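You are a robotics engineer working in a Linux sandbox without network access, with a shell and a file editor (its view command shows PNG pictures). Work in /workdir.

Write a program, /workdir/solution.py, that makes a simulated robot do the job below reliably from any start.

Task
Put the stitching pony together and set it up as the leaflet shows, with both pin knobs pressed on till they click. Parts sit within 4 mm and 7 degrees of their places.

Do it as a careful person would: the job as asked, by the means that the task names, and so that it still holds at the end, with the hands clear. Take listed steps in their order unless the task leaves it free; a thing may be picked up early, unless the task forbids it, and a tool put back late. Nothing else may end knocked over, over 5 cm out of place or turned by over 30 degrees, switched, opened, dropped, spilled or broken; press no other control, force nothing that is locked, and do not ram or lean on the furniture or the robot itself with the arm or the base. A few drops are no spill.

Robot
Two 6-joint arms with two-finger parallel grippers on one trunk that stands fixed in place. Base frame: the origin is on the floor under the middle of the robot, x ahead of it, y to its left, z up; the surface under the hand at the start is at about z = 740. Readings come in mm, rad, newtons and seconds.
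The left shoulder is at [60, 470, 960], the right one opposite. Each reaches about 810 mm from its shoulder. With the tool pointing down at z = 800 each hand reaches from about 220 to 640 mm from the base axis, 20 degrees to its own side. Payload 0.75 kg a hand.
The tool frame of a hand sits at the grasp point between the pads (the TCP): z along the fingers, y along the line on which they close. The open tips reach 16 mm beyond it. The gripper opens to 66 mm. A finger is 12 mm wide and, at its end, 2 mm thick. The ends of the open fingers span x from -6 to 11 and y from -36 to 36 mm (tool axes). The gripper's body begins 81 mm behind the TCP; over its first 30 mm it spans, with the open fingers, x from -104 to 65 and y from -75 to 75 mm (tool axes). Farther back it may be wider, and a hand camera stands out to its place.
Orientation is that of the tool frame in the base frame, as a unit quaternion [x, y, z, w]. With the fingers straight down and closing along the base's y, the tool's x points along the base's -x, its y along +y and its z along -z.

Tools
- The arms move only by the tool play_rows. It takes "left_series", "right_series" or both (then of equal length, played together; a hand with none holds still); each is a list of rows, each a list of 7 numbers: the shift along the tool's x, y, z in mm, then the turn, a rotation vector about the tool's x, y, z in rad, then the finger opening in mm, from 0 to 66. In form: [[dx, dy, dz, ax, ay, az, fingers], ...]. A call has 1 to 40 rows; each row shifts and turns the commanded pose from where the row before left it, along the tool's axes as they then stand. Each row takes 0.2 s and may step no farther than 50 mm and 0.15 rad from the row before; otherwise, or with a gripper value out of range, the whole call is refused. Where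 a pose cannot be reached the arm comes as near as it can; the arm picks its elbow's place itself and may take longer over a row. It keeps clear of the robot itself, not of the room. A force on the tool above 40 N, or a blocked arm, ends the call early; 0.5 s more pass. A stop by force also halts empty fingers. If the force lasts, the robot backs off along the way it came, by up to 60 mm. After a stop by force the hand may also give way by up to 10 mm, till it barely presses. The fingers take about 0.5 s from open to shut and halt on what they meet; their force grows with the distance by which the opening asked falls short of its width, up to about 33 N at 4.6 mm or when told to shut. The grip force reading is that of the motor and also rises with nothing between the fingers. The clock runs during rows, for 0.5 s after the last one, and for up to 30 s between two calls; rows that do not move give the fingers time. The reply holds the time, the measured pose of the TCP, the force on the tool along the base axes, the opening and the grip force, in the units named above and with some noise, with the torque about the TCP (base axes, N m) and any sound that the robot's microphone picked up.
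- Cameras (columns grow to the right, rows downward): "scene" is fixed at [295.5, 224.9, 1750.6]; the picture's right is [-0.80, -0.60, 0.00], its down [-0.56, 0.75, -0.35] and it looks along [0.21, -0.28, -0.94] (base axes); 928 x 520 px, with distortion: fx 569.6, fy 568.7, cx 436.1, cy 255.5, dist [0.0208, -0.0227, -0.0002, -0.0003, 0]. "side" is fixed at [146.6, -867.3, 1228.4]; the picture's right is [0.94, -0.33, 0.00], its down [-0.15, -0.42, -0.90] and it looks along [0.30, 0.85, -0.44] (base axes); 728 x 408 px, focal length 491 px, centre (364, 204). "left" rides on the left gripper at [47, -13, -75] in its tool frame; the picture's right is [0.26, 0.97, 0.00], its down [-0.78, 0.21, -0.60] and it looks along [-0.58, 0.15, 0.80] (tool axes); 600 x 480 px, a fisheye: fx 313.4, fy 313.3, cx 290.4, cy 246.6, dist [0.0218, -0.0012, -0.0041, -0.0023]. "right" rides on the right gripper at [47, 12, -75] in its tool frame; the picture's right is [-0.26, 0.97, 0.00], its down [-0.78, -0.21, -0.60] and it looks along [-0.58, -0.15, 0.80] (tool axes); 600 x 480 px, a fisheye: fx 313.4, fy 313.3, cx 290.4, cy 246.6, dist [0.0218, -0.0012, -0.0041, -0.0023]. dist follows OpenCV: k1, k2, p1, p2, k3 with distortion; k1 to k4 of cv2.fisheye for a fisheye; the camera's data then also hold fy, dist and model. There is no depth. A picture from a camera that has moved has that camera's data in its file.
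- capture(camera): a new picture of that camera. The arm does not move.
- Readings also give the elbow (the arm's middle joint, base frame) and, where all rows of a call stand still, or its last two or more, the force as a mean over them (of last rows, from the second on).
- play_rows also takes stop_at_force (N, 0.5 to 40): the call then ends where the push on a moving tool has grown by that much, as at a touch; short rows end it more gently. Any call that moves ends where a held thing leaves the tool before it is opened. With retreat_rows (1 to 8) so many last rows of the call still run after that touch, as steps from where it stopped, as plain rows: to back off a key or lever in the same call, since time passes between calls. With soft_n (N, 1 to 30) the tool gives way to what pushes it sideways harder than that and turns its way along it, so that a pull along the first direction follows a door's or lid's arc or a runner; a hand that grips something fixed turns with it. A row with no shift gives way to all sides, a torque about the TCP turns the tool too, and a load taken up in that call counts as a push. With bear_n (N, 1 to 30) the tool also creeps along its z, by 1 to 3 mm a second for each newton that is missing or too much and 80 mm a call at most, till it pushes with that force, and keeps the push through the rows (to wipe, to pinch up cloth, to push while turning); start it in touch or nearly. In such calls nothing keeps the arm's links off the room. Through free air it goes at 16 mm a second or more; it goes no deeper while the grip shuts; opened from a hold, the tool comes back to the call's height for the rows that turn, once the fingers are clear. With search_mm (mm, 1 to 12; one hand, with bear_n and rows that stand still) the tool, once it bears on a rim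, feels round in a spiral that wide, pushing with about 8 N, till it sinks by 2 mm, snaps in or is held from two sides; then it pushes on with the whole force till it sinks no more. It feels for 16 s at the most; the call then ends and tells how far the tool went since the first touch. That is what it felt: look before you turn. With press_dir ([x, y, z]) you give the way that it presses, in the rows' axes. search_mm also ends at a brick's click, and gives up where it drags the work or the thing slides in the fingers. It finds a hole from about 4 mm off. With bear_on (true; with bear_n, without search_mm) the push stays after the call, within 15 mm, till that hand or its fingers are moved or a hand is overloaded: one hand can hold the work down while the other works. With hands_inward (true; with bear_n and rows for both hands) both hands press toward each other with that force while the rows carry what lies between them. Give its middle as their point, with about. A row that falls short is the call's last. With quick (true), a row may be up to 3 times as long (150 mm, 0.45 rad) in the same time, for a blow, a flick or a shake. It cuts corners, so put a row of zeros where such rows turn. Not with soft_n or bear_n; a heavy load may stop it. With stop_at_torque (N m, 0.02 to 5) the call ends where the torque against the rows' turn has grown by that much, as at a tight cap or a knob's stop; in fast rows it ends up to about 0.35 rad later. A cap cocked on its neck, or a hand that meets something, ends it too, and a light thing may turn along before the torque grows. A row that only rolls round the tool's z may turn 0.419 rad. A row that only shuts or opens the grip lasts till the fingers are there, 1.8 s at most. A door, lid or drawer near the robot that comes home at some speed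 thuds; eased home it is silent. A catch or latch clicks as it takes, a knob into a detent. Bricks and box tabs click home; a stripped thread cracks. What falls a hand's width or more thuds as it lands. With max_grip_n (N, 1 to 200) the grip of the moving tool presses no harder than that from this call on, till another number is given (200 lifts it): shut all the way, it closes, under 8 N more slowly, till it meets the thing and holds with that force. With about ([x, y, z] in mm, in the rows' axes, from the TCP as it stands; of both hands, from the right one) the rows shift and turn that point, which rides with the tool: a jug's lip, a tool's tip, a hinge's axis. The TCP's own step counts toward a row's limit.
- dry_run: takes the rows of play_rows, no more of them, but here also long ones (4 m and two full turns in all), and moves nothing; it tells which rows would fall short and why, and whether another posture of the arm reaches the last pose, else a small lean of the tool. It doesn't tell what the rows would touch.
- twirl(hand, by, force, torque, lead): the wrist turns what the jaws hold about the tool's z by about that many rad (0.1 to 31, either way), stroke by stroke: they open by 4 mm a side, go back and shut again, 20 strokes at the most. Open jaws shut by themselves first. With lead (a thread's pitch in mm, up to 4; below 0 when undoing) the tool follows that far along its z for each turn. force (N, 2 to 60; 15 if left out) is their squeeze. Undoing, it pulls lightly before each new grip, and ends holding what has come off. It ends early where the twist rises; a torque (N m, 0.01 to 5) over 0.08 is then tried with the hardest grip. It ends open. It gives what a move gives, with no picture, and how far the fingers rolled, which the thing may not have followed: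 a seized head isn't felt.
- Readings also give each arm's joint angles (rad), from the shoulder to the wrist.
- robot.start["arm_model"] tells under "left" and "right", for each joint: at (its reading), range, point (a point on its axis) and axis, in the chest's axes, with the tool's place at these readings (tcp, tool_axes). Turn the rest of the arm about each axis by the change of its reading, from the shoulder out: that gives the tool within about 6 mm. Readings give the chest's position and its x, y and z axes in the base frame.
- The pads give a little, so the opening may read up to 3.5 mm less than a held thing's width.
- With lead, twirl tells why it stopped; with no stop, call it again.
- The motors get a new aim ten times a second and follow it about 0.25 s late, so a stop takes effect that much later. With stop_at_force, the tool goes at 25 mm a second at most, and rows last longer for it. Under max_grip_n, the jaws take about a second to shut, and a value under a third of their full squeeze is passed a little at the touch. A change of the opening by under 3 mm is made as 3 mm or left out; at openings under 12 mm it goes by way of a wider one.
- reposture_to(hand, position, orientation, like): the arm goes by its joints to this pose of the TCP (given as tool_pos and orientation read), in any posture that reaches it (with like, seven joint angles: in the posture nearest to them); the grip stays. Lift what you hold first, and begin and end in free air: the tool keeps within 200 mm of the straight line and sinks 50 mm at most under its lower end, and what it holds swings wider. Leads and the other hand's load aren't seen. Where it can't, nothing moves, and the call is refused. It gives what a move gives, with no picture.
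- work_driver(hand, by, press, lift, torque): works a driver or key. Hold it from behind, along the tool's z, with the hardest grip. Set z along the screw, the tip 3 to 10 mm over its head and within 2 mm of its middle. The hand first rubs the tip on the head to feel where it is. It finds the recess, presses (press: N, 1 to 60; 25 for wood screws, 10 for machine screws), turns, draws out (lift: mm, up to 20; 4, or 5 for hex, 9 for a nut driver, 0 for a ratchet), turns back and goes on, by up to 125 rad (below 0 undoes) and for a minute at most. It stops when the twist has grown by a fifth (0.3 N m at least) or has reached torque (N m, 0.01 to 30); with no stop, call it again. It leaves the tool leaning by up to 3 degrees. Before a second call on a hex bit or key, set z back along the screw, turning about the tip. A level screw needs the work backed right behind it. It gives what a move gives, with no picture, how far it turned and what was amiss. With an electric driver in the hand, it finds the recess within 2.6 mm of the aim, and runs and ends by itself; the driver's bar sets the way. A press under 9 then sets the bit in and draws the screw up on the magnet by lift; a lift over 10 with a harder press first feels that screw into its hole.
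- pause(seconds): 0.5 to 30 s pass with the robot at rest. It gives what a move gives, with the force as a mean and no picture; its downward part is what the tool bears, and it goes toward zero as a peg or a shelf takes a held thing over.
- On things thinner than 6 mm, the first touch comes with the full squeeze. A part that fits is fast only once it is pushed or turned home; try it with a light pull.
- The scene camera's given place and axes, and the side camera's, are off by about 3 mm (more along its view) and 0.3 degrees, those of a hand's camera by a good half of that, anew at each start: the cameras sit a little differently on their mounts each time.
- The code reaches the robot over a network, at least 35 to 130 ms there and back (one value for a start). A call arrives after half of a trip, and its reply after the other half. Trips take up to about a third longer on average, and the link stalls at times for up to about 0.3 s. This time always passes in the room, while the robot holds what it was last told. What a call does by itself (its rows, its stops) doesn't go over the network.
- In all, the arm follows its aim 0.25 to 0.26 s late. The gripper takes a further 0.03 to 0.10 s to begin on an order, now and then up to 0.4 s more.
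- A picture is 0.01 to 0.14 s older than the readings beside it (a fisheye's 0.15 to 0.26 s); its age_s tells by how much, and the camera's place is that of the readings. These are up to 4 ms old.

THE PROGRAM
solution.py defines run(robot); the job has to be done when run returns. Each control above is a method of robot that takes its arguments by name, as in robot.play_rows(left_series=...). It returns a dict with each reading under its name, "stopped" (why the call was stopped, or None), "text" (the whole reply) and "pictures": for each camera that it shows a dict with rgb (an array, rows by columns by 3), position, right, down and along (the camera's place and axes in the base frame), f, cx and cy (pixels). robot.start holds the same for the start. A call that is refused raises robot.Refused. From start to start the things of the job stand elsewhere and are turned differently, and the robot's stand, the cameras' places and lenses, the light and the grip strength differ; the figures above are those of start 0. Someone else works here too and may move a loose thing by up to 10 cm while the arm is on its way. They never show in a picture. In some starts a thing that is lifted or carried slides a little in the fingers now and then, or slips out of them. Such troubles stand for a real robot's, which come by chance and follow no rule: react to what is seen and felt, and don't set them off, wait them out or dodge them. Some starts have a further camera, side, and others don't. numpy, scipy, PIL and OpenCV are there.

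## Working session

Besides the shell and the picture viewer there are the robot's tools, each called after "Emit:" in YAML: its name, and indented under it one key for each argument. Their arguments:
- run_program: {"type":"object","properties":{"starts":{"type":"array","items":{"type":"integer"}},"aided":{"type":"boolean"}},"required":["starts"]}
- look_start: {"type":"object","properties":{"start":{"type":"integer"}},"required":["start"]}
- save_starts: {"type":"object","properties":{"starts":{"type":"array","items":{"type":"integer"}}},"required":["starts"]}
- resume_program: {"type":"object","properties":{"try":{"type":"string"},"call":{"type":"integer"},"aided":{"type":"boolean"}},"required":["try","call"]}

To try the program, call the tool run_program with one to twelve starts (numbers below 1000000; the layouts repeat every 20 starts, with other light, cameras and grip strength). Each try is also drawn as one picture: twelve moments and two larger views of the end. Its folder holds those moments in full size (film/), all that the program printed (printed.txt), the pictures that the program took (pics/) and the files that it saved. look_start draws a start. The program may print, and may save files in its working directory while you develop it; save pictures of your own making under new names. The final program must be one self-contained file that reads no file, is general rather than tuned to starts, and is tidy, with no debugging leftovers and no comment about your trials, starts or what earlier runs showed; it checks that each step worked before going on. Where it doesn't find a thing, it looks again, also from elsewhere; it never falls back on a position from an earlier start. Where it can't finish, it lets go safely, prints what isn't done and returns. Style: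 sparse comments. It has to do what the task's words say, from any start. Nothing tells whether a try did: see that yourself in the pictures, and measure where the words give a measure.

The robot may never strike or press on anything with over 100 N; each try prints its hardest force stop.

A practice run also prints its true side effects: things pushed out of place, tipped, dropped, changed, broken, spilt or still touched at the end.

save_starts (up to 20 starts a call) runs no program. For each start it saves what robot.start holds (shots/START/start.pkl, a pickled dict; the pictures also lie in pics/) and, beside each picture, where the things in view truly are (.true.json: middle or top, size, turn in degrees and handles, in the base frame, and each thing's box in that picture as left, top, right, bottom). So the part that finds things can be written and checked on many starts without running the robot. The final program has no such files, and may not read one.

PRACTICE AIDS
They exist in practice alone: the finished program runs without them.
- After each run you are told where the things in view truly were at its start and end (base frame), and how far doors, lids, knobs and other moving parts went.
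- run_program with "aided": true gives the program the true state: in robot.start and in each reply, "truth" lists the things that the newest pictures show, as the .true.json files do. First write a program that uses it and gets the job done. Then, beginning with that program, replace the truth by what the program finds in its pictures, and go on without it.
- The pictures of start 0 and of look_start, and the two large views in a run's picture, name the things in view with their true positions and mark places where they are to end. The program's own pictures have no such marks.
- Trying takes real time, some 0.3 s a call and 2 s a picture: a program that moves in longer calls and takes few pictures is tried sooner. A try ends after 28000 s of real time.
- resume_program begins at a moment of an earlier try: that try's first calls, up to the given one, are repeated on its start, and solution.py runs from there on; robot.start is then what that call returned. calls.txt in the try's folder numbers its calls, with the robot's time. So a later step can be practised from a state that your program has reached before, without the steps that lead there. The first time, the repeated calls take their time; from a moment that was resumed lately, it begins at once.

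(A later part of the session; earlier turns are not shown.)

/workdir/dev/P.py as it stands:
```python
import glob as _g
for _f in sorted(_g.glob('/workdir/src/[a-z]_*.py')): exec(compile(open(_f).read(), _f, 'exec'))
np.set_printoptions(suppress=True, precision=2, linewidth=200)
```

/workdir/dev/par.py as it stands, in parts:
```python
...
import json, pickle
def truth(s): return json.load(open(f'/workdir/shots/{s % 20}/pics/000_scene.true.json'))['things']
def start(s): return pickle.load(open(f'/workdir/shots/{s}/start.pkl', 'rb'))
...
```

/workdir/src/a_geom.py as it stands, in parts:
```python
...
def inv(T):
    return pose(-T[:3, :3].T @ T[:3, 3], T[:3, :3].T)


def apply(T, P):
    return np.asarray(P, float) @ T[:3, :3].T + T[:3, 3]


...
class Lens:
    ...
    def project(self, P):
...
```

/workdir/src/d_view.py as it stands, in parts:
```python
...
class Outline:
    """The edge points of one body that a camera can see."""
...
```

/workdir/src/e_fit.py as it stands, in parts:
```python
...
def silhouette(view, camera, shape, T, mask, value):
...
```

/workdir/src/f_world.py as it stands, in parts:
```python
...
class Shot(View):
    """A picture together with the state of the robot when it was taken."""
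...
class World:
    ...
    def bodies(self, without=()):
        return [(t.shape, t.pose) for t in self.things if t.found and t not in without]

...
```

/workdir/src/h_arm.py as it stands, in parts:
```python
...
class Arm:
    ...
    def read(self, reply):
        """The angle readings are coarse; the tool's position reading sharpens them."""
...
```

Emit:
run_program:
  starts: [10,11,12,13,14,15,16,17,18,19]

```text
start 10: the program ran to its end; ended at 63 s after 33 calls; force stops 0; side effects: none; picture: runs/011_start10/film.png
truly, at the start (base frame, mm): stitching pony base middle [600.0, 55.0, 761.0], turned 85.0 degrees; spacer block middle [362.0, 341.0, 781.0], turned 69.0 degrees; pony jaw middle [765.0, 346.0, 754.0], turned 65.0 degrees; leather jaw cover middle [599.0, -156.0, 751.0], turned -3.0 degrees; pony jaw middle [543.0, 394.0, 749.0], turned -168.0 degrees; leather jaw cover middle [323.0, -174.0, 751.0], turned 170.0 degrees; draw bar middle [384.0, -183.0, 747.0], turned -88.0 degrees; leather washer middle [472.0, 180.0, 757.0], turned -1.0 degrees; wedge middle [467.0, -244.0, 768.0], turned -51.0 degrees; reel pin middle [372.0, 252.0, 785.0], turned -93.0 degrees; thread reel middle [638.0, -279.0, 764.0], turned -158.0 degrees; reel pin middle [370.0, 207.0, 785.0], turned -93.0 degrees; thread reel middle [456.0, -66.0, 764.0], turned -113.0 degrees; needle case middle [351.0, -59.0, 771.0], turned 120.0 degrees; beeswax block middle [394.0, 15.0, 752.0], turned -36.0 degrees; pin knob middle [500.0, -201.0, 749.0], turned -76.0 degrees
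truly, at the end (base frame, mm): stitching pony base middle [600.0, 55.0, 761.0], turned 85.0 degrees; spacer block middle [362.0, 341.0, 781.0], turned 69.0 degrees; pony jaw middle [765.0, 346.0, 754.0], turned 65.0 degrees; leather jaw cover middle [599.0, -156.0, 751.0], turned -3.0 degrees; pony jaw middle [543.0, 394.0, 749.0], turned -168.0 degrees; leather jaw cover middle [323.0, -174.0, 751.0], turned 170.0 degrees; draw bar middle [384.0, -183.0, 747.0], turned -88.0 degrees; leather washer middle [472.0, 180.0, 757.0], turned -1.0 degrees; wedge middle [467.0, -244.0, 768.0], turned -51.0 degrees; reel pin middle [372.0, 252.0, 785.0], turned -93.0 degrees; thread reel middle [638.0, -279.0, 764.0], turned -158.0 degrees; reel pin middle [370.0, 207.0, 785.0], turned -93.0 degrees; thread reel middle [456.0, -66.0, 764.0], turned -113.0 degrees; needle case middle [351.0, -59.0, 771.0], turned 120.0 degrees; beeswax block middle [394.0, 15.0, 752.0], turned -36.0 degrees; pin knob middle [500.0, -201.0, 749.0], turned -76.0 degrees

start 11: the program ran to its end; ended at 61 s after 33 calls; force stops 0; side effects: none; picture: runs/011_start11/film.png
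truly, at the start (base frame, mm): stitching pony base middle [476.0, 23.0, 761.0], turned -85.0 degrees; spacer block middle [328.0, 271.0, 781.0], turned -88.0 degrees; pony jaw middle [581.0, 419.0, 753.0], turned -50.0 degrees; leather jaw cover middle [599.0, -56.0, 751.0], turned -100.0 degrees; pony jaw middle [360.0, 314.0, 749.0], turned 6.0 degrees; leather jaw cover middle [435.0, -197.0, 751.0], turned -35.0 degrees; draw bar middle [345.0, -210.0, 747.0], turned -105.0 degrees; leather washer middle [420.0, -262.0, 757.0], turned -93.0 degrees; wedge middle [279.0, 252.0, 768.0], turned 97.0 degrees; reel pin middle [335.0, 157.0, 785.0], turned -99.0 degrees; thread reel middle [702.0, -263.0, 764.0], turned 121.0 degrees; reel pin middle [327.0, 112.0, 785.0], turned -99.0 degrees; thread reel middle [575.0, -202.0, 764.0], turned -148.0 degrees; needle case middle [306.0, -64.0, 771.0], turned 89.0 degrees; beeswax block middle [601.0, 91.0, 752.0], turned -23.0 degrees; pin knob middle [475.0, -254.0, 749.0], turned -100.0 degrees
truly, at the end (base frame, mm): stitching pony base middle [476.0, 23.0, 761.0], turned -85.0 degrees; spacer block middle [328.0, 271.0, 781.0], turned -88.0 degrees; pony jaw middle [581.0, 419.0, 753.0], turned -50.0 degrees; leather jaw cover middle [599.0, -56.0, 751.0], turned -100.0 degrees; pony jaw middle [360.0, 314.0, 749.0], turned 6.0 degrees; leather jaw cover middle [435.0, -197.0, 751.0], turned -35.0 degrees; draw bar middle [345.0, -210.0, 747.0], turned -105.0 degrees; leather washer middle [420.0, -262.0, 757.0], turned -93.0 degrees; wedge middle [279.0, 252.0, 768.0], turned 97.0 degrees; reel pin middle [335.0, 157.0, 785.0], turned -99.0 degrees; thread reel middle [702.0, -263.0, 764.0], turned 121.0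 degrees; reel pin middle [327.0, 112.0, 785.0], turned -99.0 degrees; thread reel middle [575.0, -202.0, 764.0], turned -148.0 degrees; needle case middle [306.0, -64.0, 771.0], turned 89.0 degrees; beeswax block middle [601.0, 91.0, 752.0], turned -23.0 degrees; pin knob middle [475.0, -254.0, 749.0], turned -100.0 degrees

start 12: the program ran to its end; ended at 63 s after 33 calls; force stops 0; side effects: none; picture: runs/011_start12/film.png
truly, at the start (base frame, mm): stitching pony base middle [469.0, -8.0, 761.0], turned -85.0 degrees; spacer block middle [260.0, 315.0, 755.0], turned 10.0 degrees; pony jaw middle [604.0, 255.0, 824.0], turned -27.0 degrees; leather jaw cover middle [674.0, -282.0, 751.0], turned 151.0 degrees; pony jaw middle [619.0, 114.0, 824.0], turned -2.0 degrees; leather jaw cover middle [575.0, 6.0, 751.0], turned -174.0 degrees; draw bar middle [289.0, -156.0, 747.0], turned -83.0 degrees; leather washer middle [381.0, -263.0, 757.0], turned -134.0 degrees; wedge middle [286.0, 39.0, 768.0], turned -70.0 degrees; reel pin middle [356.0, 155.0, 785.0], turned -92.0 degrees; thread reel middle [527.0, -403.0, 764.0], turned 27.0 degrees; reel pin middle [354.0, 109.0, 785.0], turned -92.0 degrees; thread reel middle [604.0, -112.0, 764.0], turned 177.0 degrees; needle case middle [429.0, -210.0, 771.0], turned 122.0 degrees; beeswax block middle [531.0, -211.0, 752.0], turned -7.0 degrees; pin knob middle [262.0, -36.0, 749.0], turned -109.0 degrees
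truly, at the end (base frame, mm): stitching pony base middle [469.0, -8.0, 761.0], turned -85.0 degrees; spacer block middle [260.0, 315.0, 755.0], turned 10.0 degrees; pony jaw middle [604.0, 255.0, 824.0], turned -27.0 degrees; leather jaw cover middle [674.0, -282.0, 751.0], turned 151.0 degrees; pony jaw middle [619.0, 114.0, 824.0], turned -2.0 degrees; leather jaw cover middle [575.0, 6.0, 751.0], turned -174.0 degrees; draw bar middle [289.0, -156.0, 747.0], turned -83.0 degrees; leather washer middle [381.0, -263.0, 757.0], turned -134.0 degrees; wedge middle [286.0, 39.0, 768.0], turned -70.0 degrees; reel pin middle [356.0, 155.0, 785.0], turned -92.0 degrees; thread reel middle [527.0, -403.0, 764.0], turned 27.0 degrees; reel pin middle [354.0, 109.0, 785.0], turned -92.0 degrees; thread reel middle [604.0, -112.0, 764.0], turned 177.0 degrees; needle case middle [429.0, -210.0, 771.0], turned 122.0 degrees; beeswax block middle [531.0, -211.0, 752.0], turned -7.0 degrees; pin knob middle [262.0, -36.0, 749.0], turned -109.0 degrees

start 13: the program ran to its end; ended at 64 s after 33 calls; force stops 0; side effects: none; picture: runs/011_start13/film.png
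truly, at the start (base frame, mm): stitching pony base middle [485.0, 205.0, 761.0], turned -90.0 degrees; spacer block middle [336.0, 433.0, 781.0], turned -141.0 degrees; pony jaw middle [354.0, 531.0, 754.0], turned 36.0 degrees; leather jaw cover middle [609.0, 98.0, 751.0], turned -87.0 degrees; pony jaw middle [680.0, 149.0, 800.0], turned 169.0 degrees; leather jaw cover middle [605.0, -128.0, 751.0], turned 39.0 degrees; draw bar middle [336.0, -31.0, 747.0], turned 44.0 degrees; leather washer middle [594.0, -42.0, 757.0], turned 121.0 degrees; wedge middle [386.0, 304.0, 768.0], turned -81.0 degrees; reel pin middle [309.0, 329.0, 785.0], turned -92.0 degrees; thread reel middle [482.0, -102.0, 764.0], turned -77.0 degrees; reel pin middle [307.0, 283.0, 785.0], turned -92.0 degrees; thread reel middle [592.0, 296.0, 764.0], turned 83.0 degrees; needle case middle [570.0, 150.0, 771.0], turned -10.0 degrees; beeswax block middle [481.0, -39.0, 752.0], turned -60.0 degrees; pin knob middle [550.0, -174.0, 749.0], turned 43.0 degrees
truly, at the end (base frame, mm): stitching pony base middle [485.0, 205.0, 761.0], turned -90.0 degrees; spacer block middle [336.0, 433.0, 781.0], turned -141.0 degrees; pony jaw middle [354.0, 531.0, 754.0], turned 36.0 degrees; leather jaw cover middle [609.0, 98.0, 751.0], turned -87.0 degrees; pony jaw middle [680.0, 149.0, 800.0], turned 169.0 degrees; leather jaw cover middle [605.0, -128.0, 751.0], turned 39.0 degrees; draw bar middle [336.0, -31.0, 747.0], turned 44.0 degrees; leather washer middle [594.0, -42.0, 757.0], turned 121.0 degrees; wedge middle [386.0, 304.0, 768.0], turned -81.0 degrees; reel pin middle [309.0, 329.0, 785.0], turned -92.0 degrees; thread reel middle [482.0, -102.0, 764.0], turned -77.0 degrees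; reel pin middle [307.0, 283.0, 785.0], turned -92.0 degrees; thread reel middle [592.0, 296.0, 764.0], turned 83.0 degrees; needle case middle [570.0, 150.0, 771.0], turned -10.0 degrees; beeswax block middle [481.0, -39.0, 752.0], turned -60.0 degrees; pin knob middle [550.0, -174.0, 749.0], turned 43.0 degrees

start 14: the program ran to its end; ended at 62 s after 33 calls; force stops 0; side effects: none; picture: runs/011_start14/film.png
truly, at the start (base frame, mm): stitching pony base middle [534.0, 66.0, 761.0], turned -91.0 degrees; spacer block middle [390.0, 369.0, 762.0], turned -96.0 degrees; pony jaw middle [447.0, 392.0, 774.0], turned 15.0 degrees; leather jaw cover middle [414.0, -138.0, 751.0], turned 32.0 degrees; pony jaw middle [343.0, 282.0, 754.0], turned 105.0 degrees; leather jaw cover middle [299.0, -151.0, 751.0], turned -154.0 degrees; draw bar middle [353.0, -151.0, 747.0], turned -92.0 degrees; leather washer middle [681.0, -142.0, 757.0], turned 106.0 degrees; wedge middle [500.0, -211.0, 768.0], turned 77.0 degrees; reel pin middle [388.0, 184.0, 785.0], turned -76.0 degrees; thread reel middle [622.0, -298.0, 764.0], turned -172.0 degrees; reel pin middle [399.0, 139.0, 785.0], turned -76.0 degrees; thread reel middle [559.0, -153.0, 764.0], turned -54.0 degrees; needle case middle [317.0, 70.0, 771.0], turned -4.0 degrees; beeswax block middle [424.0, -66.0, 752.0], turned -59.0 degrees; pin knob middle [632.0, 79.0, 749.0], turned -128.0 degrees
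truly, at the end (base frame, mm): stitching pony base middle [534.0, 66.0, 761.0], turned -91.0 degrees; spacer block middle [390.0, 369.0, 762.0], turned -96.0 degrees; pony jaw middle [447.0, 392.0, 774.0], turned 15.0 degrees; leather jaw cover middle [414.0, -138.0, 751.0], turned 32.0 degrees; pony jaw middle [343.0, 282.0, 754.0], turned 105.0 degrees; leather jaw cover middle [299.0, -151.0, 751.0], turned -154.0 degrees; draw bar middle [353.0, -151.0, 747.0], turned -92.0 degrees; leather washer middle [681.0, -142.0, 757.0], turned 106.0 degrees; wedge middle [500.0, -211.0, 768.0], turned 77.0 degrees; reel pin middle [388.0, 184.0, 785.0], turned -76.0 degrees; thread reel middle [622.0, -298.0, 764.0], turned -172.0 degrees; reel pin middle [399.0, 139.0, 785.0], turned -76.0 degrees; thread reel middle [559.0, -153.0, 764.0], turned -54.0 degrees; needle case middle [317.0, 70.0, 771.0], turned -4.0 degrees; beeswax block middle [424.0, -66.0, 752.0], turned -59.0 degrees; pin knob middle [632.0, 79.0, 749.0], turned -128.0 degrees

start 15: the program ran to its end; ended at 63 s after 33 calls; force stops 0; side effects: none; picture: runs/011_start15/film.png
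truly, at the start (base frame, mm): stitching pony base middle [554.0, -9.0, 761.0], turned 88.0 degrees; spacer block middle [451.0, 86.0, 781.0], turned 168.0 degrees; pony jaw middle [427.0, 231.0, 767.0], turned 180.0 degrees; leather jaw cover middle [519.0, -229.0, 751.0], turned 66.0 degrees; pony jaw middle [468.0, 286.0, 754.0], turned -170.0 degrees; leather jaw cover middle [453.0, -40.0, 751.0], turned 175.0 degrees; draw bar middle [352.0, -312.0, 747.0], turned 70.0 degrees; leather washer middle [311.0, -89.0, 757.0], turned 9.0 degrees; wedge middle [436.0, -314.0, 768.0], turned -94.0 degrees; reel pin middle [368.0, 115.0, 785.0], turned -84.0 degrees; thread reel middle [377.0, -154.0, 764.0], turned -19.0 degrees; reel pin middle [373.0, 69.0, 785.0], turned -84.0 degrees; thread reel middle [751.0, -304.0, 764.0], turned 157.0 degrees; needle case middle [302.0, 182.0, 771.0], turned -159.0 degrees; beeswax block middle [509.0, -306.0, 752.0], turned -46.0 degrees; pin knob middle [647.0, -156.0, 749.0], turned -9.0 degrees
truly, at the end (base frame, mm): stitching pony base middle [554.0, -9.0, 761.0], turned 88.0 degrees; spacer block middle [451.0, 86.0, 781.0], turned 168.0 degrees; pony jaw middle [427.0, 231.0, 767.0], turned 180.0 degrees; leather jaw cover middle [519.0, -229.0, 751.0], turned 66.0 degrees; pony jaw middle [468.0, 286.0, 754.0], turned -170.0 degrees; leather jaw cover middle [453.0, -40.0, 751.0], turned 175.0 degrees; draw bar middle [352.0, -312.0, 747.0], turned 70.0 degrees; leather washer middle [311.0, -89.0, 757.0], turned 9.0 degrees; wedge middle [436.0, -314.0, 768.0], turned -94.0 degrees; reel pin middle [368.0, 115.0, 785.0], turned -84.0 degrees; thread reel middle [377.0, -154.0, 764.0], turned -19.0 degrees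; reel pin middle [373.0, 69.0, 785.0], turned -84.0 degrees; thread reel middle [751.0, -304.0, 764.0], turned 157.0 degrees; needle case middle [302.0, 182.0, 771.0], turned -159.0 degrees; beeswax block middle [509.0, -306.0, 752.0], turned -46.0 degrees; pin knob middle [647.0, -156.0, 749.0], turned -9.0 degrees

start 16: the program ran to its end; ended at 62 s after 33 calls; force stops 0; side effects: none; picture: runs/011_start16/film.png
truly, at the start (base frame, mm): stitching pony base middle [592.0, 54.0, 761.0], turned -91.0 degrees; spacer block middle [359.0, 312.0, 762.0], turned -114.0 degrees; pony jaw middle [318.0, 223.0, 754.0], turned -102.0 degrees; leather jaw cover middle [417.0, -58.0, 751.0], turned -120.0 degrees; pony jaw middle [573.0, 433.0, 749.0], turned -94.0 degrees; leather jaw cover middle [482.0, -225.0, 751.0], turned 101.0 degrees; draw bar middle [335.0, -89.0, 747.0], turned 75.0 degrees; leather washer middle [491.0, -22.0, 757.0], turned 96.0 degrees; wedge middle [498.0, -166.0, 768.0], turned -82.0 degrees; reel pin middle [396.0, 194.0, 785.0], turned -89.0 degrees; thread reel middle [554.0, -189.0, 764.0], turned 90.0 degrees; reel pin middle [396.0, 148.0, 785.0], turned -89.0 degrees; thread reel middle [443.0, -166.0, 764.0], turned -32.0 degrees; needle case middle [496.0, 188.0, 771.0], turned -4.0 degrees; beeswax block middle [333.0, -239.0, 752.0], turned -60.0 degrees; pin knob middle [469.0, 137.0, 749.0], turned -141.0 degrees
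truly, at the end (base frame, mm): stitching pony base middle [592.0, 54.0, 761.0], turned -91.0 degrees; spacer block middle [359.0, 312.0, 762.0], turned -114.0 degrees; pony jaw middle [318.0, 223.0, 754.0], turned -102.0 degrees; leather jaw cover middle [417.0, -58.0, 751.0], turned -120.0 degrees; pony jaw middle [573.0, 433.0, 749.0], turned -94.0 degrees; leather jaw cover middle [482.0, -225.0, 751.0], turned 101.0 degrees; draw bar middle [335.0, -89.0, 747.0], turned 75.0 degrees; leather washer middle [491.0, -22.0, 757.0], turned 96.0 degrees; wedge middle [498.0, -166.0, 768.0], turned -82.0 degrees; reel pin middle [396.0, 194.0, 785.0], turned -89.0 degrees; thread reel middle [554.0, -189.0, 764.0], turned 90.0 degrees; reel pin middle [396.0, 148.0, 785.0], turned -89.0 degrees; thread reel middle [443.0, -166.0, 764.0], turned -32.0 degrees; needle case middle [496.0, 188.0, 771.0], turned -4.0 degrees; beeswax block middle [333.0, -239.0, 752.0], turned -60.0 degrees; pin knob middle [469.0, 137.0, 749.0], turned -141.0 degrees

start 17: the program ran to its end; ended at 63 s after 33 calls; force stops 0; side effects: none; picture: runs/011_start17/film.png
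truly, at the start (base frame, mm): stitching pony base middle [601.0, 87.0, 761.0], turned -88.0 degrees; spacer block middle [740.0, 359.0, 781.0], turned 40.0 degrees; pony jaw middle [497.0, 381.0, 754.0], turned 155.0 degrees; leather jaw cover middle [399.0, -243.0, 751.0], turned 7.0 degrees; pony jaw middle [634.0, 380.0, 824.0], turned 95.0 degrees; leather jaw cover middle [760.0, -293.0, 751.0], turned 167.0 degrees; draw bar middle [412.0, -89.0, 747.0], turned -85.0 degrees; leather washer middle [358.0, 87.0, 757.0], turned -117.0 degrees; wedge middle [508.0, -174.0, 768.0], turned 32.0 degrees; reel pin middle [456.0, 215.0, 785.0], turned -77.0 degrees; thread reel middle [490.0, -96.0, 764.0], turned -168.0 degrees; reel pin middle [466.0, 170.0, 785.0], turned -77.0 degrees; thread reel middle [621.0, -237.0, 764.0], turned 145.0 degrees; needle case middle [486.0, -5.0, 771.0], turned -88.0 degrees; beeswax block middle [638.0, -318.0, 752.0], turned -66.0 degrees; pin knob middle [455.0, -267.0, 749.0], turned -173.0 degrees
truly, at the end (base frame, mm): stitching pony base middle [601.0, 87.0, 761.0], turned -88.0 degrees; spacer block middle [740.0, 359.0, 781.0], turned 40.0 degrees; pony jaw middle [497.0, 381.0, 754.0], turned 155.0 degrees; leather jaw cover middle [399.0, -243.0, 751.0], turned 7.0 degrees; pony jaw middle [634.0, 380.0, 824.0], turned 95.0 degrees; leather jaw cover middle [760.0, -293.0, 751.0], turned 167.0 degrees; draw bar middle [412.0, -89.0, 747.0], turned -85.0 degrees; leather washer middle [358.0, 87.0, 757.0], turned -117.0 degrees; wedge middle [508.0, -174.0, 768.0], turned 32.0 degrees; reel pin middle [456.0, 215.0, 785.0], turned -77.0 degrees; thread reel middle [490.0, -96.0, 764.0], turned -168.0 degrees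; reel pin middle [466.0, 170.0, 785.0], turned -77.0 degrees; thread reel middle [621.0, -237.0, 764.0], turned 145.0 degrees; needle case middle [486.0, -5.0, 771.0], turned -88.0 degrees; beeswax block middle [638.0, -318.0, 752.0], turned -66.0 degrees; pin knob middle [455.0, -267.0, 749.0], turned -173.0 degrees

start 18: the program ran to its end; ended at 61 s after 33 calls; force stops 0; side effects: none; picture: runs/011_start18/film.png
truly, at the start (base frame, mm): stitching pony base middle [485.0, 5.0, 761.0], turned -90.0 degrees; spacer block middle [302.0, 229.0, 781.0], turned 65.0 degrees; pony jaw middle [581.0, 142.0, 762.0], turned 38.0 degrees; leather jaw cover middle [481.0, -187.0, 751.0], turned -90.0 degrees; pony jaw middle [482.0, 268.0, 766.0], turned 118.0 degrees; leather jaw cover middle [672.0, -286.0, 751.0], turned 130.0 degrees; draw bar middle [315.0, -159.0, 747.0], turned -83.0 degrees; leather washer middle [397.0, -92.0, 757.0], turned -1.0 degrees; wedge middle [382.0, -166.0, 768.0], turned 175.0 degrees; reel pin middle [323.0, 145.0, 785.0], turned -89.0 degrees; thread reel middle [524.0, -253.0, 764.0], turned 116.0 degrees; reel pin middle [324.0, 99.0, 785.0], turned -89.0 degrees; thread reel middle [392.0, 6.0, 764.0], turned 98.0 degrees; needle case middle [603.0, -148.0, 771.0], turned 68.0 degrees; beeswax block middle [592.0, -22.0, 752.0], turned 0.0 degrees; pin knob middle [607.0, -68.0, 749.0], turned 66.0 degrees
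truly, at the end (base frame, mm): stitching pony base middle [485.0, 5.0, 761.0], turned -90.0 degrees; spacer block middle [302.0, 229.0, 781.0], turned 65.0 degrees; pony jaw middle [581.0, 142.0, 762.0], turned 38.0 degrees; leather jaw cover middle [481.0, -187.0, 751.0], turned -90.0 degrees; pony jaw middle [482.0, 268.0, 766.0], turned 118.0 degrees; leather jaw cover middle [672.0, -286.0, 751.0], turned 130.0 degrees; draw bar middle [315.0, -159.0, 747.0], turned -83.0 degrees; leather washer middle [397.0, -92.0, 757.0], turned -1.0 degrees; wedge middle [382.0, -166.0, 768.0], turned 175.0 degrees; reel pin middle [323.0, 145.0, 785.0], turned -89.0 degrees; thread reel middle [524.0, -253.0, 764.0], turned 116.0 degrees; reel pin middle [324.0, 99.0, 785.0], turned -89.0 degrees; thread reel middle [392.0, 6.0, 764.0], turned 98.0 degrees; needle case middle [603.0, -148.0, 771.0], turned 68.0 degrees; beeswax block middle [592.0, -22.0, 752.0], turned 0.0 degrees; pin knob middle [607.0, -68.0, 749.0], turned 66.0 degrees

start 19: the program ran to its end; ended at 63 s after 33 calls; force stops 0; side effects: none; picture: runs/011_start19/film.png
truly, at the start (base frame, mm): stitching pony base middle [488.0, 69.0, 761.0], turned -89.0 degrees; spacer block middle [459.0, 453.0, 755.0], turned 60.0 degrees; pony jaw middle [464.0, 323.0, 831.0], turned -95.0 degrees; leather jaw cover middle [389.0, -131.0, 751.0], turned -91.0 degrees; pony jaw middle [642.0, 249.0, 802.0], turned -170.0 degrees; leather jaw cover middle [505.0, -172.0, 751.0], turned -56.0 degrees; draw bar middle [305.0, -74.0, 747.0], turned 86.0 degrees; leather washer middle [285.0, 264.0, 757.0], turned 65.0 degrees; wedge middle [278.0, 338.0, 768.0], turned 106.0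 degrees; reel pin middle [322.0, 203.0, 785.0], turned -88.0 degrees; thread reel middle [567.0, -331.0, 764.0], turned -11.0 degrees; reel pin middle [323.0, 157.0, 785.0], turned -88.0 degrees; thread reel middle [689.0, -170.0, 764.0], turned -66.0 degrees; needle case middle [617.0, 160.0, 771.0], turned 17.0 degrees; beeswax block middle [599.0, -123.0, 752.0], turned 133.0 degrees; pin knob middle [379.0, -47.0, 749.0], turned 37.0 degrees
truly, at the end (base frame, mm): stitching pony base middle [488.0, 69.0, 761.0], turned -89.0 degrees; spacer block middle [459.0, 453.0, 755.0], turned 60.0 degrees; pony jaw middle [464.0, 323.0, 831.0], turned -95.0 degrees; leather jaw cover middle [389.0, -131.0, 751.0], turned -91.0 degrees; pony jaw middle [642.0, 249.0, 802.0], turned -170.0 degrees; leather jaw cover middle [505.0, -172.0, 751.0], turned -56.0 degrees; draw bar middle [305.0, -74.0, 747.0], turned 86.0 degrees; leather washer middle [285.0, 264.0, 757.0], turned 65.0 degrees; wedge middle [278.0, 338.0, 768.0], turned 106.0 degrees; reel pin middle [322.0, 203.0, 785.0], turned -88.0 degrees; thread reel middle [567.0, -331.0, 764.0], turned -11.0 degrees; reel pin middle [323.0, 157.0, 785.0], turned -88.0 degrees; thread reel middle [689.0, -170.0, 764.0], turned -66.0 degrees; needle case middle [617.0, 160.0, 771.0], turned 17.0 degrees; beeswax block middle [599.0, -123.0, 752.0], turned 133.0 degrees; pin knob middle [379.0, -47.0, 749.0], turned 37.0 degrees
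```

```bash
cd /workdir; cat > dev/sv.py <<'E'
from P import *
import pickle, glob, json, time
SH={'left':np.array([60.,470,960]),'right':np.array([60.,-470,960])}
def load(s): return pickle.load(open(glob.glob(f'/workdir/runs/01[01]_start{s}/log.pkl')[0],'rb'))
def truth(s): return json.load(open(f'/workdir/shots/{s % 20}/pics/000_scene.true.json'))['things']
def shots(s, W=None):
    W = W or World(SH); out=[]
    for name,pic,rd in load(s):
        for h,(q,w) in rd.items(): W.limbs[h].read(q,w)
        out.append(Shot(W,name,pic))
    return W,out
def draw(shot, bodies, scale=1., blockers=False, label=None, colours=None):
    im=cv2.resize(shot.rgb[:,:,::-1],None,fx=scale,fy=scale,interpolation=cv2.INTER_CUBIC)
    for k in range(len(bodies)):
        o=Outline(shot,shot.pose,bodies,k,3/scale,shot.blockers)
        if len(o.index):
            for u,v in (shot.lens.project(apply(inv(shot.pose)@bodies[k][1],o.points))+.5)*scale-.5: cv2.circle(im,(int(u*16),int(v*16)),11,colours[k] if colours else (255,255,0),-1,cv2.LINE_AA,4)
    if blockers:
        m=np.zeros(shot.rgb.shape[:2],np.uint8)
        for sh,T in shot.blockers: silhouette(shot,shot.pose,sh,T,m,1)
        m=cv2.resize(m,im.shape[1::-1],interpolation=cv2.INTER_NEAREST); im[cv2.morphologyEx(m,cv2.MORPH_GRADIENT,np.ones((2,2),np.uint8))>0]=(0,255,255)
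    if label is not None: cv2.putText(im,str(label),(5,20),0,.7,(0,255,255),2)
    return im
def sheet(ims,cols,fn,size=None):
    h=max(i.shape[0] for i in ims); w=max(i.shape[1] for i in ims)
    if size: w,h=size; ims=[cv2.resize(i,None,fx=min(w/i.shape[1],h/i.shape[0]),fy=min(w/i.shape[1],h/i.shape[0]),interpolation=cv2.INTER_AREA)[:h,:w] for i in ims]
    ims=[np.pad(i,((0,h-i.shape[0]),(0,w-i.shape[1]),(0,0))) for i in ims]
    while len(ims)%cols: ims.append(ims[0]*0)
    cv2.imwrite(fn,np.vstack([np.hstack(ims[i:i+cols]) for i in range(0,len(ims),cols)]))
E
cd dev; python3 - <<'E'
from sv import *
W,S=shots(7)
sheet([draw(s,[],blockers=True,label=i) for i,s in enumerate(S[:14])],4,'../v/a.png',(500,400))
E
```

```text
(no output)
```

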